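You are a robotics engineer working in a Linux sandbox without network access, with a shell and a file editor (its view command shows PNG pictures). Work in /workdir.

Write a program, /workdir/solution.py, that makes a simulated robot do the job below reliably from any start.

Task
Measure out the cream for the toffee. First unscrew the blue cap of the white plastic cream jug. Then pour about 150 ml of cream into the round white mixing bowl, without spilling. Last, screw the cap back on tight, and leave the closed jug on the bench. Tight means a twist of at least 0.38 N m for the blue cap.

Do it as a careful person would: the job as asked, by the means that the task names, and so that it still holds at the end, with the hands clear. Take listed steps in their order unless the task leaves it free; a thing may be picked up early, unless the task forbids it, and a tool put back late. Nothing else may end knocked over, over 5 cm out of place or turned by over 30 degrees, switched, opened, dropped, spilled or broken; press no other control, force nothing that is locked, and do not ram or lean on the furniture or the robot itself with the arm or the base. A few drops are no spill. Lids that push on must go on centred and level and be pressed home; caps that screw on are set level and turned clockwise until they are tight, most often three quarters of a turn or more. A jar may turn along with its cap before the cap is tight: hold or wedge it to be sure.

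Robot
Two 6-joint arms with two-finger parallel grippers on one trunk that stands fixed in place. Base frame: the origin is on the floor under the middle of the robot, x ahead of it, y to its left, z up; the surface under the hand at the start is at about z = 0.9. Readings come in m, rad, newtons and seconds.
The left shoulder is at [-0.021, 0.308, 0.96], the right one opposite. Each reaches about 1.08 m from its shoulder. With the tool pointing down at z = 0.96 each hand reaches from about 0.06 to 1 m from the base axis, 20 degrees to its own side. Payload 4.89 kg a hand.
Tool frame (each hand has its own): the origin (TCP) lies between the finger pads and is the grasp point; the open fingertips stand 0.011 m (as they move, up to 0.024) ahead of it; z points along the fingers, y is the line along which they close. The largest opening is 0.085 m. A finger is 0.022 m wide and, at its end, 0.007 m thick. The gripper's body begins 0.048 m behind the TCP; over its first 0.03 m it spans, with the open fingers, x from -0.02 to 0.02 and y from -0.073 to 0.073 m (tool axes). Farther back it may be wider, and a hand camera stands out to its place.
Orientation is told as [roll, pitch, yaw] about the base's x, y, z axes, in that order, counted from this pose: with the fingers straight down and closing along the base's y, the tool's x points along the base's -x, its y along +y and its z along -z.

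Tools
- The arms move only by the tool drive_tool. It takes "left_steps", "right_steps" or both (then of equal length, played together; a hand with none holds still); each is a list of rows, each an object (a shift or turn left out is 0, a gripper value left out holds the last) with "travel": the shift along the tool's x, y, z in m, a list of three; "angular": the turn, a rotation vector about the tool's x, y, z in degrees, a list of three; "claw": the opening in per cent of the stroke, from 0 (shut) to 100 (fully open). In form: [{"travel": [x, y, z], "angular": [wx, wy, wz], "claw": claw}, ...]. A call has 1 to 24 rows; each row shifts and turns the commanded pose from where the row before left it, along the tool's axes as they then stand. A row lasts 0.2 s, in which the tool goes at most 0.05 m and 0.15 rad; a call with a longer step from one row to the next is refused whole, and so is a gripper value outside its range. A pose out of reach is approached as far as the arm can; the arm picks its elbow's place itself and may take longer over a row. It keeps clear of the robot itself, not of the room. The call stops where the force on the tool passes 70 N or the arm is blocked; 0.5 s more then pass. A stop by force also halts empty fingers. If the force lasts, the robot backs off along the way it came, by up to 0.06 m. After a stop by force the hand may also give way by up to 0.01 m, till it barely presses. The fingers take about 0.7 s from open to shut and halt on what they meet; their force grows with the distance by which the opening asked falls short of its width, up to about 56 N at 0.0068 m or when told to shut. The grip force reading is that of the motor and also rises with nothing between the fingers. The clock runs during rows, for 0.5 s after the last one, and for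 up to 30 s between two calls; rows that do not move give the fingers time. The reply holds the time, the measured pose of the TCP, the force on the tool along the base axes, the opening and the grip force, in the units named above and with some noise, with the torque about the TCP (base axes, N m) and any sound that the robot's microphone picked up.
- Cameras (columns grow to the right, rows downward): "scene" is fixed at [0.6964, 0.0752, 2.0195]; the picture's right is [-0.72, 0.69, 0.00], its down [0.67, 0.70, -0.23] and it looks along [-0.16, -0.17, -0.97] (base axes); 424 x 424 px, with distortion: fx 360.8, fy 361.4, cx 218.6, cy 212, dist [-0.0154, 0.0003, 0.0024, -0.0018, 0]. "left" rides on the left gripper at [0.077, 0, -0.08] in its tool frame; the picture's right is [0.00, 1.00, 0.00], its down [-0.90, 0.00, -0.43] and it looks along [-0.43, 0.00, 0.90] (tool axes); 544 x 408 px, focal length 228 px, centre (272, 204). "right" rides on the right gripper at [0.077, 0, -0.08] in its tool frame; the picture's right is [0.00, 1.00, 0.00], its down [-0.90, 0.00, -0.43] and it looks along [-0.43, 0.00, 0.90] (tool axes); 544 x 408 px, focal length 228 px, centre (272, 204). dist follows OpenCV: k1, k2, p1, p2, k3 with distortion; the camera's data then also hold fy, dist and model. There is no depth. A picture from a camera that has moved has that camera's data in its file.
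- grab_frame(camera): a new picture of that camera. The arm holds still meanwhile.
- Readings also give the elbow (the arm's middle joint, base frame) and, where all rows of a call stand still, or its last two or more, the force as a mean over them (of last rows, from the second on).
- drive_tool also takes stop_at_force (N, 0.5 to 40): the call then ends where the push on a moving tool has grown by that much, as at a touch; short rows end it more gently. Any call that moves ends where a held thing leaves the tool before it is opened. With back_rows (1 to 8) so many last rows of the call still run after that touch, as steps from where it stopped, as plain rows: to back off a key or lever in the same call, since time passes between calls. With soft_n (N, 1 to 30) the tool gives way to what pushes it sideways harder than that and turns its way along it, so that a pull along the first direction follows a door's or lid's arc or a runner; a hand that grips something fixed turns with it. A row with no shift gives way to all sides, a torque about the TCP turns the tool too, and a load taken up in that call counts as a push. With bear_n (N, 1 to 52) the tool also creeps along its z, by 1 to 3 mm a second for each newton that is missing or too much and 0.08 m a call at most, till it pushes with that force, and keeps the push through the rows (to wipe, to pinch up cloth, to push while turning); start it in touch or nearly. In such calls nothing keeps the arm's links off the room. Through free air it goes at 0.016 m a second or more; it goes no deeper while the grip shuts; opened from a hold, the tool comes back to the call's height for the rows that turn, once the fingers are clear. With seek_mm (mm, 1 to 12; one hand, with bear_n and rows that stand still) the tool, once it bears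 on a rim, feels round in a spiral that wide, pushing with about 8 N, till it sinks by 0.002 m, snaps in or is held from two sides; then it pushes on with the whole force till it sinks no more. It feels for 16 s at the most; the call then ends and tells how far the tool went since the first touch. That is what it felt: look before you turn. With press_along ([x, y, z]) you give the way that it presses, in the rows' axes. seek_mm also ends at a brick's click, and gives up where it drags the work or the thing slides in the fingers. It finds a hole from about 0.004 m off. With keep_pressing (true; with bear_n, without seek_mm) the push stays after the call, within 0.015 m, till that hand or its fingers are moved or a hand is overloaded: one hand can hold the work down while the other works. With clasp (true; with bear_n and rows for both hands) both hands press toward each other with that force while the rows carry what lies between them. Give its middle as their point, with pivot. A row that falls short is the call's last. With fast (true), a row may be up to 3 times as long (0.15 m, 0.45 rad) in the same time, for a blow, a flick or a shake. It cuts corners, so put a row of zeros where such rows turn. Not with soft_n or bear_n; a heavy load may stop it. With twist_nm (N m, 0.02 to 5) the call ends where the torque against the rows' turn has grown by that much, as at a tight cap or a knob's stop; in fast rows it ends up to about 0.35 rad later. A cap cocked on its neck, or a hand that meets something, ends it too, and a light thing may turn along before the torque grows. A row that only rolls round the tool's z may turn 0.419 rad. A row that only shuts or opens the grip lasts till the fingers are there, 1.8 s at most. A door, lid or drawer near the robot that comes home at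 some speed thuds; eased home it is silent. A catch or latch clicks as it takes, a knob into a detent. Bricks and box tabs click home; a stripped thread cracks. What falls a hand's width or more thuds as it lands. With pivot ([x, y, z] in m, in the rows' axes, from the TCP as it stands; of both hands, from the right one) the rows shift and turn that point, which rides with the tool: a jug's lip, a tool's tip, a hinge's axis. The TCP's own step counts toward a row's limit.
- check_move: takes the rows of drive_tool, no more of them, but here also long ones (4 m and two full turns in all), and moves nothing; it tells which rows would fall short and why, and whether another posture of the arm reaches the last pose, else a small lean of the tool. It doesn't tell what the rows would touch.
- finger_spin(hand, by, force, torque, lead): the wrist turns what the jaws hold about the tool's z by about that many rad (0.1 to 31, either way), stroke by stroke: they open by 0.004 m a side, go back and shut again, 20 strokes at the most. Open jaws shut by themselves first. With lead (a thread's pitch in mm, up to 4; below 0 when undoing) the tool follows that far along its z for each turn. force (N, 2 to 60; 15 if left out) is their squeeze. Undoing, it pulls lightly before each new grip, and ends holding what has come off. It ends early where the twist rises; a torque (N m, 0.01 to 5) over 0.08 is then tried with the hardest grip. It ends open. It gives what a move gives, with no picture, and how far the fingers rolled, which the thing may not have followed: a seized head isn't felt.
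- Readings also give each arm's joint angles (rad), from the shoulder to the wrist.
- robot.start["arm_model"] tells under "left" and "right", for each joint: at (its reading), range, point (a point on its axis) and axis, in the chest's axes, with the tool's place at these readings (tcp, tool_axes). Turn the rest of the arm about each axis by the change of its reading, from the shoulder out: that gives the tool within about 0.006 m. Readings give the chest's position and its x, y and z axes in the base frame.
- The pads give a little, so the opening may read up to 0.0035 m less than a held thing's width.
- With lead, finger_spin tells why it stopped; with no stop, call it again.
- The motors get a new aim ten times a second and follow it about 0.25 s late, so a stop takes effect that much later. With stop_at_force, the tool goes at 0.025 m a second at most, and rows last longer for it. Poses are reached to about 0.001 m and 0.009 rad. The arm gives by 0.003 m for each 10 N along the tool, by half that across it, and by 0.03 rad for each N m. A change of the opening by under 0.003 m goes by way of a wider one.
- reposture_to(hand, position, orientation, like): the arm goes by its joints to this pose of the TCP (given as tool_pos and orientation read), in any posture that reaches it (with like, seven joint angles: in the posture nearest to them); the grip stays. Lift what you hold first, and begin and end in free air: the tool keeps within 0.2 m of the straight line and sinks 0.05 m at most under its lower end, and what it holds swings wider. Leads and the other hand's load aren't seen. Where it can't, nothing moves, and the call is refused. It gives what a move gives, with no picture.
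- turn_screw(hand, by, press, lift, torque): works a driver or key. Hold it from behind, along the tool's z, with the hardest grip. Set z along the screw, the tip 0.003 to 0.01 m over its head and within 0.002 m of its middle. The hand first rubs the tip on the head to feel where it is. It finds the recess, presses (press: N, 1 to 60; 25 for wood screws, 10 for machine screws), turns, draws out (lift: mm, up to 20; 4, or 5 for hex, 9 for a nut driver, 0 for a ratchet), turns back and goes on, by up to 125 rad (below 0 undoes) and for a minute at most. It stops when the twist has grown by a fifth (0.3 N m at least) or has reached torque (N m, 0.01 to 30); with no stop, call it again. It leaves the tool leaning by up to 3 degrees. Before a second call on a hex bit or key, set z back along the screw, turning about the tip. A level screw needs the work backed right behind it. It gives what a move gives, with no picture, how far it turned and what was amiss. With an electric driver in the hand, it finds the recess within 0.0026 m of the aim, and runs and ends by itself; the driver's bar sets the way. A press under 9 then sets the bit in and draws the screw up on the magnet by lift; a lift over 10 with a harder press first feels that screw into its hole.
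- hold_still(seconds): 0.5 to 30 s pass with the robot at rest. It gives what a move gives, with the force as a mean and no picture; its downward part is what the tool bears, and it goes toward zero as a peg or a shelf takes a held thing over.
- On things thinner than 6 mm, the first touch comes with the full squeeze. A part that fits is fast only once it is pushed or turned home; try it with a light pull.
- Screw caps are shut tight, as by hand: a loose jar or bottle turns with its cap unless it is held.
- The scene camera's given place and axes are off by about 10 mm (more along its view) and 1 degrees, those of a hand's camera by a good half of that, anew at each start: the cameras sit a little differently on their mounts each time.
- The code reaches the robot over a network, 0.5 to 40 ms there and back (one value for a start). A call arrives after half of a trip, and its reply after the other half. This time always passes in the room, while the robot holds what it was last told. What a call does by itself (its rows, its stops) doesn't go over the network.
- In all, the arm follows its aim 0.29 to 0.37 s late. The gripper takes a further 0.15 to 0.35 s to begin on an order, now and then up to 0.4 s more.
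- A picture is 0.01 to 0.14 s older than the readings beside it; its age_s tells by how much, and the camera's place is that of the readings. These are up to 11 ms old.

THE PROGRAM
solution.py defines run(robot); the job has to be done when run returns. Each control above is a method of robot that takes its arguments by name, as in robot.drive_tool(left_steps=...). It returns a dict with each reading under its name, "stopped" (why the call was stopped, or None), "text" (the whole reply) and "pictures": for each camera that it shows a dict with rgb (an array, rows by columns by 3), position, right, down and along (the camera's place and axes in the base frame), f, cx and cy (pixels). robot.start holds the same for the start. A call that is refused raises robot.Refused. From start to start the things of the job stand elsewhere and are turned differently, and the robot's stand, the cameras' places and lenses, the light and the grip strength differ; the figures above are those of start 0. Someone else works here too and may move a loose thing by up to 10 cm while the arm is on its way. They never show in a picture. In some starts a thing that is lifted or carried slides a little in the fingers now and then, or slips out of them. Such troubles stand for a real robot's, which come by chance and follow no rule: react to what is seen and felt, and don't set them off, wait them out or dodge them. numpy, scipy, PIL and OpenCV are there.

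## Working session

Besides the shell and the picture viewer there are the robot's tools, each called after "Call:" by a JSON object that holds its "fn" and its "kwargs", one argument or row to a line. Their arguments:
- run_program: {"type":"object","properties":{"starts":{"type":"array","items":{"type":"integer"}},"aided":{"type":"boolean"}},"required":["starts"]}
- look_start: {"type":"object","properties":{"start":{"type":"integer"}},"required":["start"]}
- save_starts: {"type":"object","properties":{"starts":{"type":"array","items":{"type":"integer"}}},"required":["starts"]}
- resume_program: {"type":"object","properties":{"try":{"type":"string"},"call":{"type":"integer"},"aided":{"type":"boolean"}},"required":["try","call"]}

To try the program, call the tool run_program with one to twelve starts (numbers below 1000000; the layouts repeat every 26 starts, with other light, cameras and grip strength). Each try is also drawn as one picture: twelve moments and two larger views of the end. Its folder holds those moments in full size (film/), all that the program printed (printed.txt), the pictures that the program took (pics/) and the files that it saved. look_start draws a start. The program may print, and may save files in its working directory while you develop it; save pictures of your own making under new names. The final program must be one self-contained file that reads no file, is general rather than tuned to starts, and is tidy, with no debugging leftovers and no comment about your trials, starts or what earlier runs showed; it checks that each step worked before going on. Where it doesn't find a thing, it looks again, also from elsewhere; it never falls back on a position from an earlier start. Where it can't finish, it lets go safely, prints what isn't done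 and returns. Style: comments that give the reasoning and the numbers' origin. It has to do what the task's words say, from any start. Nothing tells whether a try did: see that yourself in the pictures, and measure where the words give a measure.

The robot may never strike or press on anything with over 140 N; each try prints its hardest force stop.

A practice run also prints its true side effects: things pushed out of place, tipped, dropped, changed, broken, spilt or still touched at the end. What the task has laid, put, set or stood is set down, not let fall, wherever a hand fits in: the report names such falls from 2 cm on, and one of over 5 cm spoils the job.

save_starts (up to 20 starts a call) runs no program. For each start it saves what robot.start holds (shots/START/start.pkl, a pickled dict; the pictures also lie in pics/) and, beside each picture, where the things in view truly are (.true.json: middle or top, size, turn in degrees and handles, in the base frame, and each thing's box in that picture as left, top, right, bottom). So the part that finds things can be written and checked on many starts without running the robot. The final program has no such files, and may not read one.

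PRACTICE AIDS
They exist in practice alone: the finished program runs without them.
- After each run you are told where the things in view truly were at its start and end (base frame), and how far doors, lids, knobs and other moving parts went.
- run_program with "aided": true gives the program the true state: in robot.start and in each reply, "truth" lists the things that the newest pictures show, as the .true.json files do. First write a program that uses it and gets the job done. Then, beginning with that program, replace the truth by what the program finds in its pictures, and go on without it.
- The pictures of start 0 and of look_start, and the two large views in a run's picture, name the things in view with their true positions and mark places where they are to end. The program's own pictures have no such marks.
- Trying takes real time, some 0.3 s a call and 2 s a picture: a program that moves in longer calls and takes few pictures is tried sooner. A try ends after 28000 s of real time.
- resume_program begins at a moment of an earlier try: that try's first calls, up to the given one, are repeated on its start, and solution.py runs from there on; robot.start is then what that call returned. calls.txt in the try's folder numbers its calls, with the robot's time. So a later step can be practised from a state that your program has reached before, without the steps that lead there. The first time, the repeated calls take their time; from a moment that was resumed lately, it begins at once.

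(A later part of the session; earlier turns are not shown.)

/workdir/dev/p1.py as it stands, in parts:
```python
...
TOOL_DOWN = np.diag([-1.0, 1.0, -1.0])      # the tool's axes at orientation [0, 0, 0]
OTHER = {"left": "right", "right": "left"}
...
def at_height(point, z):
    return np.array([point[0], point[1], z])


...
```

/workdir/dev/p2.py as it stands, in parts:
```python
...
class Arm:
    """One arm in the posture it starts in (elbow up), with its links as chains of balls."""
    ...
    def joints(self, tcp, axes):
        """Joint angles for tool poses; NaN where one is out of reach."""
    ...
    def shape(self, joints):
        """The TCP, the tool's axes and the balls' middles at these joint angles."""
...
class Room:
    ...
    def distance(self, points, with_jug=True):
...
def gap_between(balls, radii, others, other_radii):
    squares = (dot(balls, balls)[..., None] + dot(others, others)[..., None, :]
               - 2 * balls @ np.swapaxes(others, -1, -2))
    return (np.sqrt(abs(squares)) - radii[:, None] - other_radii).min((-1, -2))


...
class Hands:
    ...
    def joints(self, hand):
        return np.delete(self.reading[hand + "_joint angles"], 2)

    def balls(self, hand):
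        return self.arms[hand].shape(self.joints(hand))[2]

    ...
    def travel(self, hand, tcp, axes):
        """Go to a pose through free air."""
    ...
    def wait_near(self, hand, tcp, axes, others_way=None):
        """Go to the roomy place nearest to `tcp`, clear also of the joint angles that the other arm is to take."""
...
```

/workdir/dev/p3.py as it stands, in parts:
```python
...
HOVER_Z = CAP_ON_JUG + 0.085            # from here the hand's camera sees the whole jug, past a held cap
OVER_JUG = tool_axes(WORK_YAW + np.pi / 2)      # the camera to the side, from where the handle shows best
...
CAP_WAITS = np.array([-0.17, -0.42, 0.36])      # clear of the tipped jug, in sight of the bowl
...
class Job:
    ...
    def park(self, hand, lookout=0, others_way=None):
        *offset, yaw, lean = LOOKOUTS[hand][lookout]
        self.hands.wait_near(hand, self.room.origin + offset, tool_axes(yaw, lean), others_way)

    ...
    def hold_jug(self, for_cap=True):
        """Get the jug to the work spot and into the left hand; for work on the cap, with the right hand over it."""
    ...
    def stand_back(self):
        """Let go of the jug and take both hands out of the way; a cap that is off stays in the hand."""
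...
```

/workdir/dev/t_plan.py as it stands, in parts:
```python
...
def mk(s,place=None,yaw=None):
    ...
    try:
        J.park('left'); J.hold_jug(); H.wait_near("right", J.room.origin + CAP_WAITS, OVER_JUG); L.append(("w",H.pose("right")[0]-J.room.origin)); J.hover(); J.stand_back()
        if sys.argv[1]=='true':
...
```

```bash
cd /workdir; wc dev/p3.py; sed -n 1,380p dev/p3.py
```

```text
  668  4201 34782 dev/p3.py


# ---------------------------------------------------------------- pouring

WANTED_ML = 150
NEWTONS_PER_ML = 0.00981        # cream is as dense as water to within 1 %
EMPTY_JUG_NEWTONS = 0.5
# The tilt at which cream reaches the lip, by the millilitres in the jug; worked out from its shape.
FILL_ML, BRIM_DEGREES = [329, 538, 749, 963, 1200, 1327, 1410], [92, 88, 84, 80, 75, 70, 60]
ML_PER_DEGREE = 63              # by weight; the slope of that table makes it 53
LIP = np.array([0.0, 0.014, JUG_HEIGHT])


class Gauge:
    """How much cream has left the jug, told from its weight at the wrist.

    A mean over T seconds is good to 0.13 N / sqrt(T), or 9 ml for 2 s: too rough to stop on. So a
    particle filter ties the weighings together by how a jug pours: the surplus that stands above
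    the lip runs off with a time constant of 4 to 16 s. That gives the amount to about 6 ml.
    """

    COUNT, NOISE = 6000, 0.13

    def __init__(self, hands, seconds):
        self.hands, self.random = hands, np.random.default_rng(0)
        self.full = self.random.normal(hands.weigh("left", seconds), self.NOISE / np.sqrt(seconds), self.COUNT)
        self.lag = np.exp(self.random.uniform(np.log(4), np.log(16), self.COUNT))
        self.poured, self.surplus = np.zeros(self.COUNT), np.zeros(self.COUNT)
        self.time = hands.reading["t"]

    def amount(self):
        return self.poured.mean()

    def flow(self):
        return np.mean(np.maximum(self.surplus, 0) / self.lag)

    def brim(self):
        left = (self.full.mean() - EMPTY_JUG_NEWTONS) / NEWTONS_PER_ML - self.amount()
        return np.interp(left, FILL_ML, BRIM_DEGREES)

    def begin(self):
        """The hand is at the brim's tilt; the jug, sagging in the pads, lags it by an unknown angle."""
        self.surplus = ML_PER_DEGREE * self.random.uniform(-17, 4, self.COUNT)
        self.time = self.hands.reading["t"]

    def tipped(self, degrees):
        self.surplus += self.random.normal(ML_PER_DEGREE * degrees, min(16 * abs(degrees), 8), self.COUNT)

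    def weigh(self, seconds):
        weight = self.hands.weigh("left", seconds)
        elapsed, self.time = self.hands.reading["t"] - self.time, self.hands.reading["t"]
        # One guess in a hundred allows for the jug having just turned in the fingers.
        self.surplus += self.random.normal(0, np.where(self.random.random(self.COUNT) < 0.01, 150, 3))
        midway, gone = (np.maximum(self.surplus, 0) * (1 - np.exp(-t / self.lag))
                        for t in (elapsed - seconds / 2, elapsed))
        misfit = (self.full - NEWTONS_PER_ML * (self.poured + midway) - weight) ** 2 * seconds / self.NOISE ** 2
        odds = np.cumsum(np.exp((misfit.min() - misfit) / 2))
        kept = np.searchsorted(odds / odds[-1], (np.arange(self.COUNT) + 0.5) / self.COUNT)
        self.full, self.lag = self.full[kept], self.lag[kept] * self.random.lognormal(0, 0.03, self.COUNT)
        self.poured, self.surplus = (self.poured + gone)[kept], (self.surplus - gone)[kept]
        log("weigh", seconds, (self.full.mean() - weight) / NEWTONS_PER_ML, "est", self.amount(), self.poured.std(), "surplus", np.percentile(self.surplus, [25, 75]), "lag", self.lag.mean(), self.full.mean())


class Pourer:
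    """The left hand with the open jug in it, steered by the jug's lip."""

    LIFT = 0.03 * UP

    def __init__(self, hands, place, yaw):
        self.hands, self.yaw = hands, yaw
        tcp, axes = hands.pose("left")
        self.lip = place + turn(yaw * UP) @ LIP
        self.pivot = (self.lip - tcp) @ axes        # the lip in the tool frame
        self.grip = turn(-yaw * UP) @ axes          # the tool's axes in the jug's frame
        self.width = hands.width("left")
        self.way = straight((tcp + self.LIFT, axes), (tcp + self.LIFT, axes), 1)
        hands.move("left", tcp + self.LIFT, pace=0.2)

    def plan(self, tilt):
        """Lay out the way to the bowl, arriving at this tilt (degrees), with the yaw that leaves most room.

        The jug tips as it goes, which keeps it low and the wrist under the shelf. The lip ends short
        of the bowl's middle, as the stream leaps ahead, and as low as the fingers clear the rim.
        """
        bowl, best = self.hands.room.bowl, -np.inf
        for yaw in np.radians([-10, 0, -20, 10, -30, -40]):
            lips = bowl + [(-0.025, -0.2, 0.09), (0, -0.1, 0.095), (0, -0.03, 0.085)] @ turn(yaw * UP).T
            stations = np.column_stack([[self.lip + self.LIFT, *lips], [self.yaw, (self.yaw + 2 * yaw) / 3, yaw, yaw],
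                                        -np.radians([0, tilt / 2, tilt - 6, tilt])])
            steps = np.vstack([np.linspace(a, b, 15) for a, b in zip(stations, stations[1:])])
            axes = Rotation.from_euler("ZX", steps[:, 3:]).as_matrix() @ self.grip
            way = steps[:, :3] - axes @ self.pivot, axes
            gap = min(self.hands.room_at("left", *way, with_jug=False).min(), 0.003)
            if gap > best:
                best, chosen = gap, way
        if best < -0.01:        # the model has the fingers open, 0.013 further out than they are
            raise Trouble("there is no room to pour")
        log("pour plan", best, chosen[0][-1])
        return chosen

    def go_along(self, tcps, axes, higher=0.0):
        """Follow a way on from wherever the hand is on it. Tells whether it got to the end without a jolt."""
        self.hands.weigh("left", 1)         # an empty hand must not sweep on to where the jug may stand
        tcp, now = self.hands.pose("left")
        i = (np.linalg.norm(tcps - tcp, axis=1) + 0.1 * np.linalg.norm(axes - now, axis=(1, 2))).argmin()
        way = np.array([tcp, *(tcps[i:] + higher * UP)]), np.array([now, *axes[i:]])
        return not self.hands.follow("left", way, pace=0.5, stop_at_force=6)

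    def go_to_bowl(self, tilt):
        self.way = self.plan(tilt)
        for _ in range(4):
            arrived = self.go_along(*self.way)
            # A small slide does no harm. The waist tapers, so that one of 0.014 m shows as 0.002 m in the opening.
            if abs(self.hands.width("left") - self.width) > 0.002:
                break
            if arrived:
                return
        raise Trouble("the jug slipped or met something on its way to the bowl")

    def follow_bowl(self, tilt):
        """Hop to where the bowl now is, high enough for all of the jug to clear its rim."""
        way, hop = self.plan(tilt), 0.07 * UP
        self.hands.move("left", self.way[0][-1] + hop, pace=0.3)
        for height in (hop, 0):
            self.hands.move("left", way[0][-1] + height, way[1][-1], pace=0.3)
        self.way = way

    def tip(self, degrees):
        """Tip the jug about its lip. Gives how far it went: the arm saves up turns of under half a degree."""
        before, count = self.hands.pose("left")[1], int(abs(degrees) // 3) + 1
        rows = [{"angular": (-self.grip[0] * degrees / count).tolist()}] * count
        stop = self.hands.drive("left", rows, pivot=self.pivot.tolist())
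        if stop:
            raise Trouble(stop)
        return -np.degrees(turn_vector(before.T @ self.hands.pose("left")[1]) @ self.grip[0])

    def trickle(self, gauge):
        """Keep a thin stream running, thinner toward the end, till the gauge tells the wanted amount."""
        aim = WANTED_ML - 4     # too little can be mended, too much can't
        for _ in range(60):
            # The cream runs on for 1.2 s till it is tipped back, and for 0.5 s before each weighing.
            gauge.weigh(float(np.clip((aim - gauge.amount()) / max(gauge.flow(), 0.01) - 1.7, 0.5, 2)))
            missing = aim - gauge.amount()
            if missing < 1.2 * gauge.flow():
                return
            # A surplus of 45 ml makes 5 ml a second. Going by the upper quartile errs toward too little.
            degrees = min((min(missing + 10, 45) - np.percentile(gauge.surplus, 75)) / ML_PER_DEGREE, 1)
            if not -0.5 < degrees < 0.15:
                gauge.tipped(self.tip(degrees))
        raise Trouble("the cream does not run")

    def measure_out(self, gauge):
        """Pour, stop the stream, weigh at leisure, and top up if it is short."""
        gauge.begin()
        for _ in range(4):
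            self.trickle(gauge)
            gauge.tipped(self.tip(-4))
            gauge.weigh(25)
            if gauge.amount() > WANTED_ML - 8:
                return

    def come_back(self):
        """Back along the way; higher up, if jolt after jolt tells that the jug has slid down and touches."""
        tcps, axes = self.way
        for higher in (0.0, 0.0, 0.015, 0.03, 0.045):
            if self.go_along(tcps[::-1], axes[::-1], higher):
                return


# ---------------------------------------------------------------- the job

# The jug is worked on to the right of the scale, clear of shelf and rack, with its handle turned
# away from the left hand. Its body is wider than the jaws, so that hand takes it by the waist; a
# roll of the wrist then tips it to the left, over the bowl.
WORK_SPOT, WORK_YAW = np.array([-0.12, -0.30, 0.0]), np.radians(-25)
WAIST, WAIST_LEAN = 0.177 * UP, np.radians(70)
WAIST_WIDTH, CAP_WIDTH, NECK_WIDTH = 0.059, 0.043, 0.031
CREAM_Z = BENCH_Z + 0.057               # the jug's centre of mass, with about a litre in it
TOP_GRIP_Z = CAP_ON_JUG + 0.005         # the fingertips just clear the handle
HOVER_Z = CAP_ON_JUG + 0.085            # from here the hand's camera sees the whole jug, past a held cap
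OVER_JUG = tool_axes(WORK_YAW + np.pi / 2)      # the camera to the side, from where the handle shows best
# Where a hand waits and looks over the bench: x, y, z from the foot of the scale, yaw, lean.
LOOKOUTS = {"left": [(-0.22, 0.08, 0.42, 0.0, 0.4), (-0.3, 0.0, 0.45, -0.7, 0.5)],
            "right": [(-0.33, -0.4, 0.42, 0.0, 0.3), (-0.15, -0.3, 0.45, 0.5, 0.0), (-0.2, -0.42, 0.35, 0.3, 0.7)]}
CAP_WAITS = np.array([-0.17, -0.42, 0.36])      # clear of the tipped jug, in sight of the bowl
JUG_SCORE = 0.42        # the jug's outline matches the jug by 0.5 to 0.9, and clutter by 0.2 to 0.4


class Job:
    def __init__(self, robot):
        self.hands = Hands(robot)
        self.room = None
        self.place = self.yaw = None    # the jug, as last seen; None once that can't be trusted
        self.capped = True              # whether the cap sits on the jug
        self.screwed = True             # and whether it is in its thread, rather than loose
        self.tight_z = None             # the cap's height before it was undone, as the right camera makes it
        self.vain_grips = []            # hand and joint angles of grips on its top that came to nothing
        self.seatings = 0               # goes in a row at setting the cap on the neck
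        self.gauge = None
        self.poured = False

    # ------------------------------------------------------------ looking

    def survey(self):
        """Find the bowl, and with it the furniture; true up the cameras."""
        hands = self.hands
        for hand in OTHER:
            error, score = mount_error(View(hands.picture(hand)), *hands.pose(hand))
            log("mount", hand, error, score)
            if score > 0.3:
                hands.camera_error[hand] = error
        ahead = np.array([0.6, 0.05, BENCH_Z + SCALE_HEIGHT + BOWL_HEIGHT])
        for camera in ("scene", "left", "right"):
            rough, score = fit_bowl(hands.view(camera), ahead, 0.35)
            if score > 0.5:
                break
        else:
            hands.move("left", hands.pose("left")[0] + [-0.02, 0.04, 0.0])      # uncovers more, sees anew
            raise Trouble("the bowl is not to be seen")
        self.room = hands.room = Room(rough)
        # The scene camera's tilt makes up to 0.035 m on the bench; a hand's camera is nearer, and so better.
        for hand, lookout in (("left", 0), ("left", 1), ("right", 1)):
            self.park(hand, lookout)
            rim, score = fit_bowl(hands.view(hand), rough, 0.135)
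            if score > 0.5:
                self.room = hands.room = Room(rim)
                scene = hands.view("scene")
                again, score = fit_bowl(scene, rim, 0.06)
                if score > 0.45:
                    hands.camera_error["scene"] += scene.axes @ (rim - again)
                    if camera == "scene":       # if the bowl was pushed meanwhile, the furniture was not
                        self.room.origin -= again - rough
                log("bowl", rim, rough, again, score, self.room.origin)
                return
        raise Trouble("the cameras don't agree on the bowl")

    def park(self, hand, lookout=0, others_way=None):
        *offset, yaw, lean = LOOKOUTS[hand][lookout]
        self.hands.wait_near(hand, self.room.origin + offset, tool_axes(yaw, lean), others_way)

    def search(self, name, spot):
        """Apply `spot` to pictures from one place after another till it finds the thing."""
        found = spot(self.hands.view("scene"))
        for hand, lookout in (("right", 0), ("right", 1), ("right", 2), ("left", 1), ("left", 0)):
            if found is not None:
                break
            self.park(hand, lookout)
            found = spot(self.hands.view("scene"))
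            if found is None:
                found = spot(self.hands.view(hand))
        if found is None:
            raise Lost(f"the {name} is not to be seen")
        return found

    def spot_cap(self, view, heights, misfit=0.1):
        """The cap's middle, if it shows at one of these heights.

        In full view it misfits by less than 0.06, the label's blue band by about 0.2 and more.
        """
        fits = [fit_cap(view, patch, z) for patch in blue_patches(view) for z in heights]
        log("spot_cap", [(f[0], round(f[2], 3)) for f in fits])
        fits = [fit for fit in fits if fit[2] < misfit and self.room.on_bench(fit[0])]
        return min(fits, key=lambda fit: fit[2])[0] if fits else None

    def spot_jug(self, view):
        """The jug's place and yaw: by its cap, or, while it is open, by its outline anywhere on the free bench."""
        if self.capped:
            cap = self.spot_cap(view, [CAP_ON_JUG], 0.16)
            fits = [] if cap is None else [fit_jug(view, cap, 0.012, True)]
        else:
            cells = [cell for cell in self.room.origin + lattice(0.6, 0.1) if self.room.is_free(cell, 0.0)]
            fits = [fit_jug(view, cell, 0.05, False) for cell in cells]
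            fits = [fit for fit in fits if self.room.is_free(fit[0], 0.02)]
        best = max(fits, key=lambda fit: fit[2], default=(None, None, 0))
        log("spot_jug", *best, np.array(sorted(f[2] for f in fits)[-5:]))
        return best[:2] if best[2] > JUG_SCORE else None

    def find_jug(self):
        if self.place is None:
            self.place, self.yaw = self.search("jug", self.spot_jug)
            self.room.jug = self.place

    def check_jug(self, hand, yaw=None):
        """Measure the jug from close by, to 2 mm, and see that nobody has moved it away."""
        view = self.hands.view(hand)
        near = self.spot_cap(view, [CAP_ON_JUG], 0.16) if self.capped else self.place
        if near is not None:
            place, yaw, score = fit_jug(view, near, 0.008 if self.capped else 0.032, self.capped, yaw)
            log("check_jug", near, place, np.degrees(yaw), score, "was", self.place, np.degrees(self.yaw))
            if self.capped:
                place = at_height(near, BENCH_Z)
            if score > (0.33 if self.capped else JUG_SCORE) and np.linalg.norm(place - self.place) < 0.035:
                self.place, self.yaw, self.room.jug = place, yaw, place
                return
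        raise Trouble("the jug is not where it was")

    def check_bowl(self):
        """Find the bowl again; tells whether it has been moved."""
        for camera in ("scene", "right", "left"):
            rim, score = fit_bowl(self.hands.view(camera), self.room.bowl, 0.12)
            log("check_bowl", camera, rim, score)
            if score > 0.45:
                moved = np.linalg.norm(rim - self.room.bowl) > 0.015
                if moved:
                    self.room.bowl = rim
                return moved
        raise Trouble("the bowl is not to be seen")

    def measure_cap(self, held):
        """The middle and the lean of the cap before the right hand's camera."""
        view = self.hands.view("right")
        # The glossy pads mirror a held cap, so its outline is no good to the left and right.
        arcs = abs(COMPASS[:, 1]) >= (0.55 if held else 0)
        fits = [fit_cap(view, patch[arcs], level=not held) for patch in blue_patches(view)]
        fits = [fit for fit in fits if np.linalg.norm(fit[0] - self.hands.pose("right")[0]) < (0.04 if held else 0.12)]
        middle, lean, misfit = min(fits, key=lambda fit: fit[2], default=(None, None, 1))
        log("measure_cap", middle, lean, misfit)
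        if misfit > 0.1:
            raise Trouble("the cap is not to be seen")
        return middle, lean

    def holds(self, hand, width):
        return abs(self.hands.width(hand) - width) < 0.007

    # ------------------------------------------------------------ handling the jug

    def carry_way(self, share):
        """Points on the way of the jug's top to the work spot: first away from the scale, then along it."""
        share = share[:, None]
        shift = self.room.origin + WORK_SPOT - self.place
        return at_height(self.place, TOP_GRIP_Z) + shift * np.hstack([share ** 2, 1 - (1 - share) ** 2, share])

    def plan_carry(self):
        """A grip on the jug's top: hand, yaw from the handle, lean, the turn it can give the jug, joint angles.

        By the shelf or the rack only a leaning hand fits, and the whole turn may take a second grip.
        """
        needed = wrap(WORK_YAW - self.yaw)
        yaws = self.yaw + np.radians(np.arange(0, 360, 15))
        yaw, lean, part = (a.reshape(-1, 1) for a in np.meshgrid(yaws, np.radians([0, 20, 35, 50, 65]), [1, 0.5, 0]))
        share, back = np.array([0, *np.linspace(0, 1, 7), 1]), np.array([0.08] + [0] * 7 + [0.08])
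        axes = tool_axes(yaw + part * needed * share, lean)
        tcps = self.carry_way(share) - back[:, None] * axes[..., 2]
        plans = []
        # A cap that is loose or off belongs in the right hand, which leaves the open jug to the left.
        for hand in ("right", "left") if self.screwed else ("right",) if self.capped else ("left",):
            joints = self.hands.arms[hand].joints(tcps, axes)
            gap = self.hands.clearance(hand, joints, with_jug=False, with_other=False).min(1)
            gap[abs(np.diff(joints, axis=1)).max((1, 2)) > 2] = -1      # the wrist would pass its end
            # In order of weight: room to spare, getting done with one grip, the right hand, an upright
            # hand, and, as the open neck isn't round like the cap, a grip across its flat sides.
            askew = 0 if self.capped else abs(np.sin(2 * (yaw - self.yaw)))
            cost = (1000 * (gap < 0.008) + 100 * np.maximum(0.03 - gap, 0) + 0.5 * (hand == "left")
                    + (0.6 * (1 - part) * abs(needed) + 0.5 * lean + 0.3 * askew)[:, 0]
                    + 0.05 * np.nan_to_num(abs(joints[:, 0] - self.hands.joints(hand))).max(1))
            for other_hand, vain in self.vain_grips:
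                cost += (other_hand == hand) * (abs(joints[:, 1] - vain).max(1) < 0.3)
            i = cost.argmin()
            plans.append((cost[i], hand, yaw[i, 0] - self.yaw, lean[i, 0], part[i, 0] * needed, joints[i]))
            log("plan", hand, cost[i], gap[i], np.degrees(plans[-1][2:5]))
        if min(plans)[0] > 1000:
            raise Trouble("there is no room to take hold of the jug")
        return min(plans)[1:]

    def carry_jug(self):
        """Take the jug by its top toward the work spot."""
        hands = self.hands
        hand, across, lean, spin, joints = self.plan_carry()
        self.vain_grips.append((hand, joints[1]))
        self.park(OTHER[hand], others_way=joints)
        axes = tool_axes(self.yaw + across, lean)
        hands.travel(hand, at_height(self.place, TOP_GRIP_Z) - 0.08 * axes[:, 2], axes)
        self.check_jug(hand, self.yaw)
        if not self.capped:
            axes = tool_axes(self.yaw + across, lean)
        top = at_height(self.place, TOP_GRIP_Z)
        self.reach(hand, top, axes, 0.045 * axes[:, 2])
        self.take(hand, CAP_WIDTH if self.capped else NECK_WIDTH)
        lift = 0.02 * UP        # low over the bench, but with room to slide a little in the fingers
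        hands.move(hand, top + lift, pace=0.2)
```

```bash
cd /workdir; sed -n 380,680p dev/p3.py; cat dev/dbg.py
```

```text
        hands.move(hand, top + lift, pace=0.2)
        if not hands.bears(hand):
            self.capped = self.screwed
            raise Trouble("the jug did not come up with the hand")
        # Should it slide down till it meets the bench, the move ends there rather than drag it over.
        share = np.linspace(0, 1, 40)
        way = self.carry_way(share) + lift, turn(share[:, None] * spin * UP) @ axes
        hands.follow(hand, way, pace=0.7, stop_at_force=4)
        self.yaw = wrap(self.yaw + turn_vector(hands.pose(hand)[1] @ axes.T)[2])
        self.set_down(hand, TOP_GRIP_Z - CREAM_Z)
        tcp, axes = hands.pose(hand)
        self.place = self.room.jug = at_height(tcp, BENCH_Z)
        hands.move(hand, tcp - 0.08 * axes[:, 2])
        self.vain_grips.clear()

    def reach(self, hand, tcp, axes, approach):
        """Bring open fingers round a thing, feeling for a touch over the last stretch."""
        self.hands.move(hand, tcp - approach, axes)
        if self.hands.move(hand, tcp, axes, stop_at_force=3):
            self.hands.move(hand, tcp - approach, axes, pace=0.2)
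            raise Trouble(f"the {hand} hand met something on its way in")
        self.hands.settle(hand, tcp, axes)

    def take(self, hand, width):
        self.hands.grip(hand, 0)
        if not self.holds(hand, width):
            raise Trouble(f"the {hand} hand shut to {self.hands.width(hand):.3f} m instead of {width} m")

    def set_down(self, hand, hang):
        """Stand the jug on the bench and let go. Its centre of mass is `hang` under the TCP."""
        hands = self.hands
        weights, torques = zip(*[(hands.weigh(hand, 0.5), hands.reading[hand + "_wrist_torque"]) for _ in range(4)])
        weight = float(np.mean(weights))
        # A jug that has turned in the fingers pulls at the wrist like a pendulum; that tells its lean.
        tcp, axes = hands.pose(hand)
        lean = np.clip(at_height(np.mean(torques, 0), 0) / (weight * hang), -0.25, 0.25)
        log("set_down", weight, np.degrees(lean))
        if np.linalg.norm(lean) > 0.02:
            hands.move(hand, tcp, turn(lean) @ axes)
        if not hands.move(hand, tcp - 0.08 * UP, pace=0.07, stop_at_force=0.75 * weight):
            raise Trouble("the bench was not felt under the jug")
        hands.grip(hand, 100)

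    def at_work_spot(self):
        return np.linalg.norm(self.place - self.room.origin - WORK_SPOT) < 0.035 and abs(self.yaw - WORK_YAW) < 0.25

    def hold_jug(self, for_cap=True):
        """Get the jug to the work spot and into the left hand; for work on the cap, with the right hand over it."""
        if self.holds("left", WAIST_WIDTH):
            return
        self.find_jug()
        for _ in range(5):
            if self.at_work_spot():
                if np.linalg.norm(self.hands.pose("left")[0] - at_height(self.place, HOVER_Z)) < 0.12:
                    self.park("left")
                if for_cap:
                    self.hands.travel("right", at_height(self.place, HOVER_Z), OVER_JUG)
                else:
                    self.park("right")
                self.check_jug("right")
                if self.at_work_spot():
                    break
            self.carry_jug()
        else:
            raise Trouble("the jug could not be brought to the work spot")
        self.hands.travel("left", self.place + WAIST - 0.11 * heading(self.yaw), tool_axes(self.yaw, WAIST_LEAN))
        self.check_jug("right", self.yaw)
        self.reach("left", self.place + WAIST, tool_axes(self.yaw, WAIST_LEAN), 0.065 * heading(self.yaw))
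        self.take("left", WAIST_WIDTH)
        self.check_jug("right", self.yaw)

    # ------------------------------------------------------------ handling the cap

    def reach_cap(self, middle):
        self.reach("right", middle + (TOP_GRIP_Z + 0.002 - self.tight_z) * UP, OVER_JUG, -0.025 * UP)

    def spin_cap(self, **how):
        """Turn the cap on the jug till finger_spin stops; gives why, and how far the fingers rolled."""
        rolled = 0.0
        for _ in range(3):
            stop = self.hands.call("finger_spin", hand="right", **how)
            rolled += self.hands.reading.get("fingers rolled", 0.0)
            if stop:
                break
        return stop, rolled

    def seat_cap(self):
        """Set the held cap level on the neck, and let go of it."""
        hands = self.hands
        middle, lean = self.measure_cap(held=True)
        tcp, axes = hands.pose("right")
        # The picture tells the lean to about 0.05 rad; more than that is a cap that turned in the fingers.
        righting = turn(-lean) if np.linalg.norm(lean) > 0.07 else np.eye(3)
        # If it has slid up the pads, a fingertip would land on the handle first. Beside the neck's flat
        # sides the fingers can go 0.016 m deeper.
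        if middle[2] > tcp[2] - 0.005:
            righting = turn(np.pi / 2 * UP) @ righting
        # Started in its thread, the cap sits 0.003 m higher than tight; caught on the rim, 0.011 m or more.
        seated, axes = at_height(self.place, CAP_ON_JUG + 0.003) + righting @ (tcp - middle), righting @ axes
        hands.settle("right", seated + 0.02 * UP, axes)
        hands.move("right", seated - 0.008 * UP, axes, pace=0.04, stop_at_force=4)
        log("touch", hands.pose("right")[0] - seated)
        for _ in range(3):      # it may sink in two stages, off the rim and then off the thread
            if hands.pose("right")[0][2] > seated[2] + 0.002:
                hands.drive("right", [{}] * 3, bear_n=8, seek_mm=6)
                log("seek", hands.pose("right")[0] - seated)
        if not -0.008 < hands.pose("right")[0][2] - seated[2] < 0.003:
            raise Trouble("the cap did not find the neck")
        hands.grip("right", 100)
        self.capped = True
        hands.move("right", at_height(self.place, HOVER_Z), OVER_JUG)
        self.check_jug("right", self.yaw)

    def over_bench(self, *points):
        """Take the right hand over the roomiest of these points on the bench; gives its axes and its way out."""
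        hands = self.hands
        yaw, lean = (np.radians(a.ravel()) for a in np.meshgrid(np.arange(-165, 180, 15), [0, 15, 30]))
        axes = tool_axes(yaw, lean)
        gaps = np.min([[hands.room_at("right", at_height(point, BENCH_Z + z), axes) for point in points]
                       for z in (0.05, 0.1)], 0)
        cost = 0.02 * lean - 0.001 * np.cos(yaw) - np.minimum(gaps, 0.025)
        for i, j in zip(*np.unravel_index(np.argsort(cost, None)[:6], cost.shape)):
            over = at_height(points[i], BENCH_Z + 0.1)
            for back in (0.2 * UP, 0.12 * UP, 0.1 * axes[j, :, 2], 0 * UP):     # beside the jug, come in straight
                way_in = straight((over + back, axes[j]), (over, axes[j]), 8)
                if hands.room_at("right", *way_in).min() > 0.01 and hands.route("right", over + back, axes[j]):
                    hands.travel("right", over + back, axes[j])
                    hands.move("right", over, axes[j])
                    return axes[j], over + back
        raise Trouble("the right hand can't get down to the bench")

    def fetch_cap(self):
        """If the cap has left the hand, look for it; pick it up unless it has dropped back on the neck."""
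        hands = self.hands
        if self.capped or self.holds("right", CAP_WIDTH):
            return
        self.stand_back()
        cap = self.search("cap", lambda view: self.spot_cap(view, [CAP_ON_BENCH, CAP_ON_JUG]))
        self.capped = cap[2] > BENCH_Z + JUG_HEIGHT / 2
        if self.capped:
            return
        self.find_jug()
        axes, way_out = self.over_bench(cap)
        cap = self.spot_cap(hands.view("right"), [CAP_ON_BENCH])
        if cap is None or np.linalg.norm((cap - hands.pose("right")[0])[:2]) > 0.04:
            raise Trouble("the cap is not where it was")
        # The fingertips run 0.024 m ahead of the TCP as they shut.
        self.reach("right", at_height(cap, BENCH_Z + 0.025), axes, -0.02 * UP)
        self.take("right", CAP_WIDTH)
        hands.move("right", at_height(cap, BENCH_Z + 0.1))
        hands.move("right", way_out)
        hands.wait_near("right", self.room.origin + CAP_WAITS, OVER_JUG)

    def lay_cap_down(self):
        """If the right hand holds the cap, put it on the bench."""
        if self.capped or not self.holds("right", CAP_WIDTH):
            return
        self.stand_back()
        with suppress(Lost):
            self.find_jug()
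        spots = self.room.origin + WORK_SPOT + circle(0.16, 12)[0]
        self.over_bench(*[spot for spot in spots if self.room.is_free(spot, 0.06)])
        self.hands.move("right", self.hands.pose("right")[0] - 0.1 * UP, pace=0.1, stop_at_force=4)
        self.hands.grip("right", 100)

    # ------------------------------------------------------------ the steps

    def unscrew(self):
        hands = self.hands
        if not self.capped:
            return
        self.hold_jug()
        middle, _ = self.measure_cap(held=False)
        self.tight_z = self.tight_z or middle[2]
        self.reach_cap(middle)
        # A loose cap is only lifted off: turned back any further, it would take the jug along.
        if not (self.screwed and "come off" in self.spin_cap(by=-12, force=50, torque=1.5, lead=-3)[0]):
            self.take("right", CAP_WIDTH)
        tcp = hands.pose("right")[0]
        self.capped = self.screwed = False
        if hands.move("right", tcp + 0.02 * UP, pace=0.03, stop_at_force=20):
            self.capped = self.screwed = True
            raise Trouble("the cap still hangs on its thread")
        hands.move("right", at_height(tcp, HOVER_Z))
        hands.wait_near("right", self.room.origin + CAP_WAITS, OVER_JUG)

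    def pour(self):
        hands = self.hands
        if self.poured:
            return
        self.fetch_cap()
        self.unscrew()
        self.hold_jug(for_cap=False)
        if not self.holds("right", CAP_WIDTH):
            raise Trouble("the cap has left the hand")
        self.check_bowl()
        pourer = Pourer(hands, self.place, self.yaw)
        try:
            hands.weigh("left", 0.5)
            self.gauge = self.gauge or Gauge(hands, 30)
            # On the way the cream stays 12 degrees under the lip, more than a slide in the fingers makes.
            pourer.go_to_bowl(self.gauge.brim() - 12)
            if self.check_bowl():
                pourer.follow_bowl(self.gauge.brim() - 12)
            pourer.tip(11)
            pourer.measure_out(self.gauge)
            self.poured = True
        finally:
            pourer.come_back()
            # The jug has turned in the pads; let go, it stands plumb again for the cap.
            self.set_down("left", BENCH_Z + WAIST[2] - CREAM_Z)
            hands.move("left", hands.pose("left")[0] - 0.11 * heading(self.yaw), pace=0.3)

    def screw_on(self):
        hands = self.hands
        if self.seatings == 3:      # so the cap lies badly in the fingers: take it anew
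            self.seatings = 0
            self.lay_cap_down()
        self.fetch_cap()
        self.hold_jug()
        if not self.capped:
            self.seatings += 1
            self.seat_cap()
            self.seatings = 0
        self.reach_cap(self.check_seat(0.007))
        self.screwed = True
        # Half as much again as the 0.38 N m asked for: the wrist's reading is good to 0.02 N m.
        stop, rolled = self.spin_cap(by=14, force=30, torque=0.6, lead=3)
        if "rose to the torque" not in stop:
            raise Trouble(f"the cap did not come tight: {stop}")
        hands.grip("right", 100)
        hands.move("right", at_height(self.place, HOVER_Z))
        hands.travel("right", at_height(self.place, HOVER_Z), OVER_JUG)
        self.check_jug("right")
        # A cocked cap is tight as well, but early and high. Three quarters of a turn sink it by 0.003 m.
        self.check_seat(0.003 if rolled > np.pi else 0.0015)

    def check_seat(self, allowance):
        """The cap's middle. If it sits higher than at first by more than the allowance, take it off again."""
        middle, _ = self.measure_cap(held=False)
        log("HIGH", (middle[2] - self.tight_z) * 1000)
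        if middle[2] > self.tight_z + allowance:
            self.unscrew()
            raise Trouble("the cap went on crooked")
        return middle

    def stand_back(self):
        """Let go of the jug and take both hands out of the way; a cap that is off stays in the hand."""
        if self.room is None:
            return
        self.place = None
        for hand in ("right", "left"):
            if self.hands.width(hand) < 0.08 and (hand == "left" or self.capped or not self.holds(hand, CAP_WIDTH)):
                self.hands.grip(hand, 100)
        for hand in ("right", "left"):
            self.hands.rise(hand, BENCH_Z + JUG_HEIGHT + 0.04)
            self.park(hand)

    def attempt(self, step, tries=12):
        """Run a step; after any trouble stand back and go at it afresh. Tells whether it was done."""
        vain_searches = 0
        for again in range(tries):
            try:
                if again:
                    self.stand_back()
                step()
                return True
            except Trouble as trouble:
                print(f"{step.__name__}: {trouble}")
                vain_searches += isinstance(trouble, Lost)
                if vain_searches == 3:
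                    break
        return False


def run(robot):
    job = Job(robot)
    opened = job.attempt(job.survey) and job.attempt(job.unscrew)
    if opened:
        job.attempt(job.pour)
    closed = opened and job.attempt(job.screw_on)       # an opened jug is closed even if nothing was poured
    job.attempt(job.lay_cap_down, tries=3)
    clear = job.attempt(job.stand_back, tries=2)
    amount = job.gauge.amount() if job.gauge else 0.0
    for done, step in ((opened, "unscrewing the cap"), (job.poured and abs(amount - WANTED_ML) < 20, "pouring 150 ml"),
                       (closed, "screwing the cap on tight"), (clear, "taking the hands clear")):
        if not done:
            print("Not done:", step)
    print(f"Poured {amount:.0f} ml of cream, by weight.")


# ---- development logging (not part of the final file)
import time as _time
np.set_printoptions(precision=4, suppress=True, linewidth=200)
_now = [0.0]
def log(*a):
    print(f"[{_now[0]:.0f}]", *[f"{x:.3f}" if isinstance(x, (float, np.floating)) else x for x in a])
_call = Hands.call
def _logged(self, control, **k):
    stop = _call(self, control, **k)
    r = self.reading; _now[0] = r["t"]
    if stop or control == "finger_spin":
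        log("  STOP", control, stop[:110], r.get("fingers rolled", ""))
    with open("trace.txt", "a") as f:
        print(r["t"], control, {a: (len(b) if a.endswith("steps") else b) for a, b in k.items()},
              *[(h[0], r[h + "_tool_pos"], r[h + "_orientation"], r.get(h + "_mean force", r[h + "_contact_force"]), r[h + "_wrist_torque"], r[h + "_grip_width"]) for h in OTHER], stop,
              [l for l in r["text"].split("\n") if not l.startswith(("left", "right", "chest", "t:", "truth", "stopped"))], file=f)
    return stop
Hands.call = _logged
_pic = Hands.picture
def _picture(self, camera):
    o = self.robot.grab_frame(camera=camera)
    for t in o.get("truth", []):
        if t["name"] in ("cream jug", "blue cap"):
            log("    true", t["name"], t["centre"], t["yaw"], t["tilt"])
    return o["pictures"][camera]
Hands.picture = _picture
_run = run
def run(robot):
    t0 = _time.time()
    try:
        _run(robot)
    except SystemExit:
        pass
    log("END real", _time.time() - t0, "cpu", _time.process_time())
```

```bash
cd /workdir; sed -i 's/J.hover();/H.travel("right", at_height(J.place, HOVER_Z), OVER_JUG);/' dev/t_plan.py; nproc; (timeout 550 python3 dev/t_plan.py true | cut -c1-260)
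```

```text
2
0 [ 0.1  -0.44] 154 ok [('r', (1.5), [180, 50, -89]), ('l', (1.9), [180, 50, -89]), ('r', (0.1), [240, 0, -89]), ('l', (0.7), [255, 20, -89])] [(0.024, 'r', 'carry_jug', 'hold_jug', 1048), (0.025, 'r', 'move', 'carry_jug', 986)] [array([-0.17, -0.39,  0.36])] 
1 [-0.21 -0.31] -156 ok [('r', (0.0), [150, 0, 131]), ('l', (0.8), [30, 20, 131])] [(0.031, 'l', 'move', 'reach', 1004), (0.031, 'r', 'travel', '<module>', 35)] [array([-0.17, -0.39,  0.36])] 2.2s
2 [ 0.08 -0.39] 178 ok [('r', (1.3), [135, 50, 78]), ('l', (1.8), [120, 50, 78]), ('r', (0.0), [105, 0, 78]), ('l', (0.7), [30, 20, 78])] [(0.031, 'l', 'move', 'reach', 1004), (0.031, 'r', 'travel', '<module>', 35)] [array([-0.17, -0.39,  0.36])] 2.7s
3 [ 0.1  -0.27] -163 ok [('r', (1.2), [120, 50, 69]), ('l', (2.1), [105, 50, 69]), ('r', (0.1), [75, 0, 69]), ('l', (0.7), [30, 20, 69])] [(0.021, 'r', 'move', 'carry_jug', 986), (0.025, 'r', 'carry_jug', 'hold_jug', 1048)] [array([-0.17, -0.39,  0.36])] 3.0s
4 [-0.02 -0.4 ] 67 ok [('r', (0.2), [255, 20, -92]), ('l', (0.7), [240, 20, -92])] [(0.031, 'l', 'move', 'reach', 1004), (0.031, 'r', 'travel', '<module>', 35)] [array([-0.17, -0.36,  0.36])] 2.7s
5 [-0.24 -0.26] 95 ok [('r', (0.0), [255, 0, -120]), ('l', (0.7), [255, 20, -120])] [(0.031, 'l', 'move', 'reach', 1004), (0.031, 'r', 'travel', '<module>', 35)] [array([-0.17, -0.36,  0.36])] 3.3s
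6 [ 0.07 -0.24] 159 ok [('r', (1.2), [165, 20, 176]), ('l', (2.1), [150, 35, 88])] [(0.009, 'r', 'carry_jug', 'hold_jug', 1048), (0.01, 'r', 'move', 'carry_jug', 986)] [array([-0.17, -0.36,  0.36])] 3.3s
7 [-0.15 -0.31] 156 ok [('r', (0.0), [195, 0, 179]), ('l', (0.6), [150, 0, 179])] [(0.031, 'l', 'move', 'reach', 1004), (0.031, 'r', 'travel', '<module>', 35)] [array([-0.17, -0.36,  0.36])] 3.1s
8 [-0.11 -0.2 ] 21 ok [('r', (0.0), [0, 0, -46]), ('l', (0.7), [315, 20, -46])] [(0.031, 'l', 'move', 'reach', 1004), (0.031, 'r', 'travel', '<module>', 35)] [array([-0.17, -0.39,  0.36])] 2.8s
9 [-0.05 -0.44] 44 ok [('r', (0.2), [285, 20, -69]), ('l', (0.7), [255, 20, -69])] [(0.031, 'l', 'move', 'reach', 1004), (0.031, 'r', 'travel', '<module>', 35)] [array([-0.17, -0.36,  0.36])] 3.7s
10 [ 0.03 -0.39] 109 ok [('r', (0.2), [240, 20, -134]), ('l', (1.4), [255, 50, -134])] [(0.031, 'l', 'move', 'reach', 1004), (0.031, 'r', 'travel', '<module>', 35)] [array([-0.17, -0.39,  0.36])] 3.8s
11 [-0.21 -0.46] 41 ok [('r', (0.7), [285, 35, -33]), ('l', (0.6), [195, 0, -66])] [(0.001, 'r', 'travel', 'wait_near', 596), (0.024, 'r', 'travel', '<module>', 35)] [array([-0.26, -0.3 ,  0.36])] 5.4s
12 [-0.13 -0.38] -81 ok [('r', (0.0), [75, 0, 56]), ('l', (0.7), [30, 20, 56])] [(0.023, 'r', 'travel', 'carry_jug', 978), (0.031, 'l', 'move', 'reach', 1004)] [array([-0.17, -0.36,  0.36])] 3.6s
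13 [-0.03 -0.43] 39 ok [('r', (0.2), [285, 20, -64]), ('l', (0.9), [270, 35, -64])] [(0.031, 'l', 'move', 'reach', 1004), (0.031, 'r', 'travel', '<module>', 35)] [array([-0.17, -0.39,  0.36])] 3.0s
14 [ 0.02 -0.22] -49 ok [('r', (0.0), [0, 0, 24]), ('l', (0.7), [15, 20, 24])] [(0.031, 'l', 'move', 'reach', 1004), (0.031, 'r', 'travel', '<module>', 35)] [array([-0.17, -0.39,  0.36])] 2.4s
15 [ 0.08 -0.29] -66 ok [('r', (0.5), [30, 50, 41]), ('l', (1.0), [0, 50, 41])] [(0.031, 'l', 'move', 'reach', 1004), (0.031, 'r', 'travel', '<module>', 35)] [array([-0.17, -0.36,  0.36])] 3.0s
16 [-0.13 -0.29] -123 ok [('r', (0.0), [105, 0, 98]), ('l', (0.5), [45, 0, 98])] [(0.031, 'l', 'move', 'reach', 1004), (0.031, 'r', 'travel', '<module>', 35)] [array([-0.17, -0.36,  0.36])] 2.8s
17 [-0.19 -0.38] -17 ok [('r', (0.0), [15, 0, -8]), ('l', (0.7), [315, 20, -8])] [(0.031, 'l', 'move', 'reach', 1004), (0.031, 'r', 'travel', '<module>', 35)] [array([-0.17, -0.39,  0.36])] 3.5s
18 [-0.21 -0.38] 10 ok [('r', (0.0), [0, 0, -35]), ('l', (0.7), [285, 20, -35])] [(0.031, 'l', 'move', 'reach', 1004), (0.031, 'r', 'travel', '<module>', 35)] [array([-0.17, -0.39,  0.36])] 3.7s
19 [-0.21 -0.42] 1 ok [('r', (0.2), [0, 0, -26]), ('l', (0.7), [300, 20, -26])] [(0.028, 'r', 'move', 'carry_jug', 986), (0.028, 'r', 'move', 'reach', 1003)] [array([-0.17, -0.39,  0.36])] 4.7s
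20 [ 0.02 -0.28] 14 ok [('r', (0.2), [330, 20, -39]), ('l', (0.7), [300, 20, -39])] [(0.031, 'l', 'move', 'reach', 1004), (0.031, 'r', 'travel', '<module>', 35)] [array([-0.17, -0.39,  0.36])] 3.6s
21 [-0.06 -0.48] -20 ok [('r', (0.2), [330, 20, -5]), ('l', (0.9), [330, 35, -5])] [(0.03, 'r', 'move', 'carry_jug', 986), (0.03, 'r', 'move', 'reach', 1004)] [array([-0.17, -0.39,  0.36])] 3.5s
22 [-0.12 -0.27] 11 ok [('r', (0.0), [0, 0, -36]), ('l', (0.7), [300, 20, -36])] [(0.031, 'l', 'move', 'reach', 1004), (0.031, 'r', 'travel', '<module>', 35)] [array([-0.17, -0.39,  0.36])] 3.0s
23 [-0.07 -0.42] 163 ok [('r', (0.2), [165, 20, 172]), ('l', (1.6), [150, 20, 86])] [(0.03, 'r', 'carry_jug', 'hold_jug', 1048), (0.031, 'l', 'move', 'reach', 1004)] [array([-0.17, -0.36,  0.36])] 3.2s
24 [-0.04 -0.41] 105 ok [('r', (0.0), [225, 0, -130]), ('l', (1.5), [210, 35, -65])] [(0.031, 'l', 'move', 'reach', 1004), (0.031, 'r', 'travel', '<module>', 35)] [array([-0.17, -0.39,  0.36])] 2.8s
25 [-0.19 -0.25] -106 ok [('r', (0.0), [120, 0, 81]), ('l', (0.7), [45, 20, 81])] [(0.031, 'l', 'move', 'reach', 1004), (0.031, 'r', 'travel', '<module>', 35)] [array([-0.17, -0.39,  0.36])] 2.6s
```

```bash
cd /workdir; cat > dev/t18.py <<'E'
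import sys; sys.argv=['x','true']
src=open('dev/t_plan.py').read().split("if __name__")[0]
exec(src)
np.set_printoptions(precision=3,suppress=True,linewidth=200)
for s in range(26):
    J,H=mk(s); print(s,J.room.origin)
J,H=mk(11)
f=H.follow
def follow(hand,path,pace=1.0,**o):
    q=H.arms[hand].joints(*path); balls=H.arms[hand].shape(q)[2]; radii=Arm.RADII
    a=(J.room.distance(balls,False)-radii).min(-1); b=gap_between(balls[..., Arm.GRIPPER, :], radii[Arm.GRIPPER],balls[..., Arm.NEAR_LINKS, :], radii[Arm.NEAR_LINKS]); c=gap_between(balls, radii, H.balls(OTHER[hand]), radii)
    print(hand,sys._getframe(1).f_code.co_name,sys._getframe(2).f_code.co_name,'room',a.min().round(3),a[-1].round(3),'self',b.min().round(3),b[-1].round(3),'other',c.min().round(3),c[-1].round(3),path[0][-1]-J.room.origin,q[-1])
    touch=sys._getframe(2).f_code.co_name=='set_down' and 'stop_at_force' in o
    i=15 if touch else -1
    H.reading[hand+'_tool_pos']=path[0][i]; H.reading[hand+'_orientation']=Rotation.from_matrix(path[1][i]@TOOL_DOWN).as_euler('xyz'); H.reading[hand+'_joint angles']=np.insert(q[i],2,0)
    return touch
H.follow=follow
J.park('left'); J.hold_jug(); H.wait_near("right", J.room.origin + CAP_WAITS, OVER_JUG); H.travel("right", at_height(J.place, HOVER_Z), OVER_JUG); J.stand_back()
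for a in (("right", 0), ("right", 1), ("right", 2), ("left", 1), ("left", 0)): print(a); J.park(*a)
E
python3 dev/t18.py; ls runs | tail -30
```

```text
0 [0.644 0.122 0.9  ]
1 [0.644 0.072 0.9  ]
2 [0.644 0.072 0.9  ]
3 [0.644 0.072 0.9  ]
4 [0.644 0.172 0.9  ]
5 [0.694 0.172 0.9  ]
6 [0.594 0.122 0.9  ]
7 [0.644 0.172 0.9  ]
8 [0.644 0.122 0.9  ]
9 [0.594 0.122 0.9  ]
10 [0.644 0.122 0.9  ]
11 [0.694 0.272 0.9  ]
12 [0.694 0.172 0.9  ]
13 [0.694 0.122 0.9  ]
14 [0.69  0.094 0.9  ]
15 [0.694 0.172 0.9  ]
16 [0.644 0.172 0.9  ]
17 [0.644 0.122 0.9  ]
18 [0.694 0.072 0.9  ]
19 [0.644 0.122 0.9  ]
20 [0.694 0.122 0.9  ]
21 [0.694 0.122 0.9  ]
22 [0.694 0.122 0.9  ]
23 [0.644 0.172 0.9  ]
24 [0.694 0.072 0.9  ]
25 [0.594 0.072 0.9  ]
left travel wait_near room 0.105 0.105 self 0.14 0.157 other 0.133 0.397 [-0.22  0.08  0.42] [-0.212 -0.376  1.555  1.572  1.489 -0.196]
right travel wait_near room -0.012 0.079 self 0.143 0.153 other 0.374 0.374 [-0.42 -0.43  0.42] [ 0.605 -0.432  1.524  1.34   1.74   0.584]
left travel carry_jug room 0.096 0.096 self 0.127 0.131 other 0.051 0.051 [-0.211 -0.457  0.329] [ 0.777  0.749  0.287  1.036  1.571 -1.387]
left move reach room 0.091 0.091 self 0.131 0.144 other 0.045 0.045 [-0.211 -0.457  0.294] [ 0.777  0.66   0.544  1.204  1.571 -1.387]
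left move reach room 0.091 0.091 self 0.144 0.156 other 0.045 0.051 [-0.211 -0.457  0.249] [ 0.777  0.61   0.748  1.358  1.571 -1.387]
left move carry_jug room 0.091 0.091 self 0.151 0.151 other 0.046 0.046 [-0.211 -0.457  0.269] [ 0.777  0.628  0.667  1.294  1.571 -1.387]
left carry_jug hold_jug room 0.091 0.105 self 0.151 0.164 other 0.046 0.185 [-0.12  -0.3    0.269] [ 0.519  0.445  0.953  1.398  1.571 -2.797]
left move set_down room 0.105 0.105 self 0.164 0.173 other 0.185 0.188 [-0.12  -0.3    0.189] [ 0.519  0.43   1.179  1.609  1.571 -2.797]
left move carry_jug room 0.105 0.105 self 0.155 0.155 other 0.184 0.187 [-0.12  -0.3    0.329] [ 0.519  0.494  0.72   1.215  1.571 -2.797]
left travel wait_near room 0.105 0.105 self 0.146 0.157 other 0.187 0.374 [-0.22  0.08  0.42] [-0.212 -0.376  1.555  1.572  1.489 -0.196]
right travel hold_jug room 0.024 0.024 self 0.118 0.122 other 0.214 0.264 [-0.12  -0.3    0.329] [ 0.442  0.382  0.885  1.268  1.571 -0.692]
left travel hold_jug room 0.105 0.105 self 0.135 0.135 other 0.062 0.113 [-0.22  -0.254  0.177] [0.601 0.174 2.319 3.711 1.725 0.057]
left move reach room 0.103 0.103 self 0.135 0.138 other 0.074 0.074 [-0.179 -0.273  0.177] [0.582 0.254 2.211 3.683 1.707 0.05 ]
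left move reach room 0.092 0.092 self 0.138 0.143 other 0.031 0.031 [-0.12  -0.3    0.177] [0.561 0.365 2.043 3.627 1.688 0.043]
right travel wait_near room 0.024 0.054 self 0.117 0.121 other 0.031 0.07 [-0.26 -0.3   0.36] [ 0.558  0.123  1.135  1.258  1.571 -0.576]
right travel <module> room 0.024 0.024 self 0.115 0.122 other 0.031 0.031 [-0.12  -0.3    0.329] [ 0.442  0.382  0.885  1.268  1.571 -0.692]
right travel wait_near room 0.024 0.058 self 0.12 0.155 other 0.031 0.144 [-0.36 -0.37  0.42] [ 0.648 -0.24   1.405  1.407  1.75   0.626]
left move rise room 0.092 0.105 self 0.143 0.167 other 0.059 0.059 [-0.12  -0.3    0.362] [0.561 0.106 1.808 3.133 1.688 0.043]
left travel wait_near room 0.105 0.105 self 0.157 0.157 other 0.059 0.323 [-0.22  0.08  0.42] [-0.212 -0.376  1.555  1.572  1.489 -0.196]
('right', 0)
('right', 1)
right travel wait_near room 0.052 0.052 self 0.113 0.113 other 0.207 0.207 [-0.21 -0.27  0.45] [0.556 0.434 0.457 0.89  1.571 0.056]
('right', 2)
right travel wait_near room 0.039 0.051 self 0.113 0.191 other 0.207 0.434 [-0.26 -0.48  0.35] [ 0.135 -0.545  1.993  2.142  1.465 -0.127]
('left', 1)
left travel wait_near room 0.105 0.105 self 0.156 0.167 other 0.374 0.374 [-0.3   0.    0.45] [-0.26  -0.521  1.545  1.328  1.167 -0.897]
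('left', 0)
left travel wait_near room 0.105 0.105 self 0.156 0.157 other 0.374 0.434 [-0.22  0.08  0.42] [-0.212 -0.376  1.555  1.572  1.489 -0.196]
026_start2005
026_start2008
026_start2010
026_start2015
026_start2017
026_start2021
026_start2026
026_start2027
027_start12
027_start16
027_start20
027_start23
027_start4
027_start9
028_start23
029_start4
030_start3016
030_start3018
030_start3021
030_start3023
030_start3025
030_start3027
030_start3028
030_start3030
030_start3032
030_start3036
030_start3037
030_start3039
032_start3016
033_start3016
```

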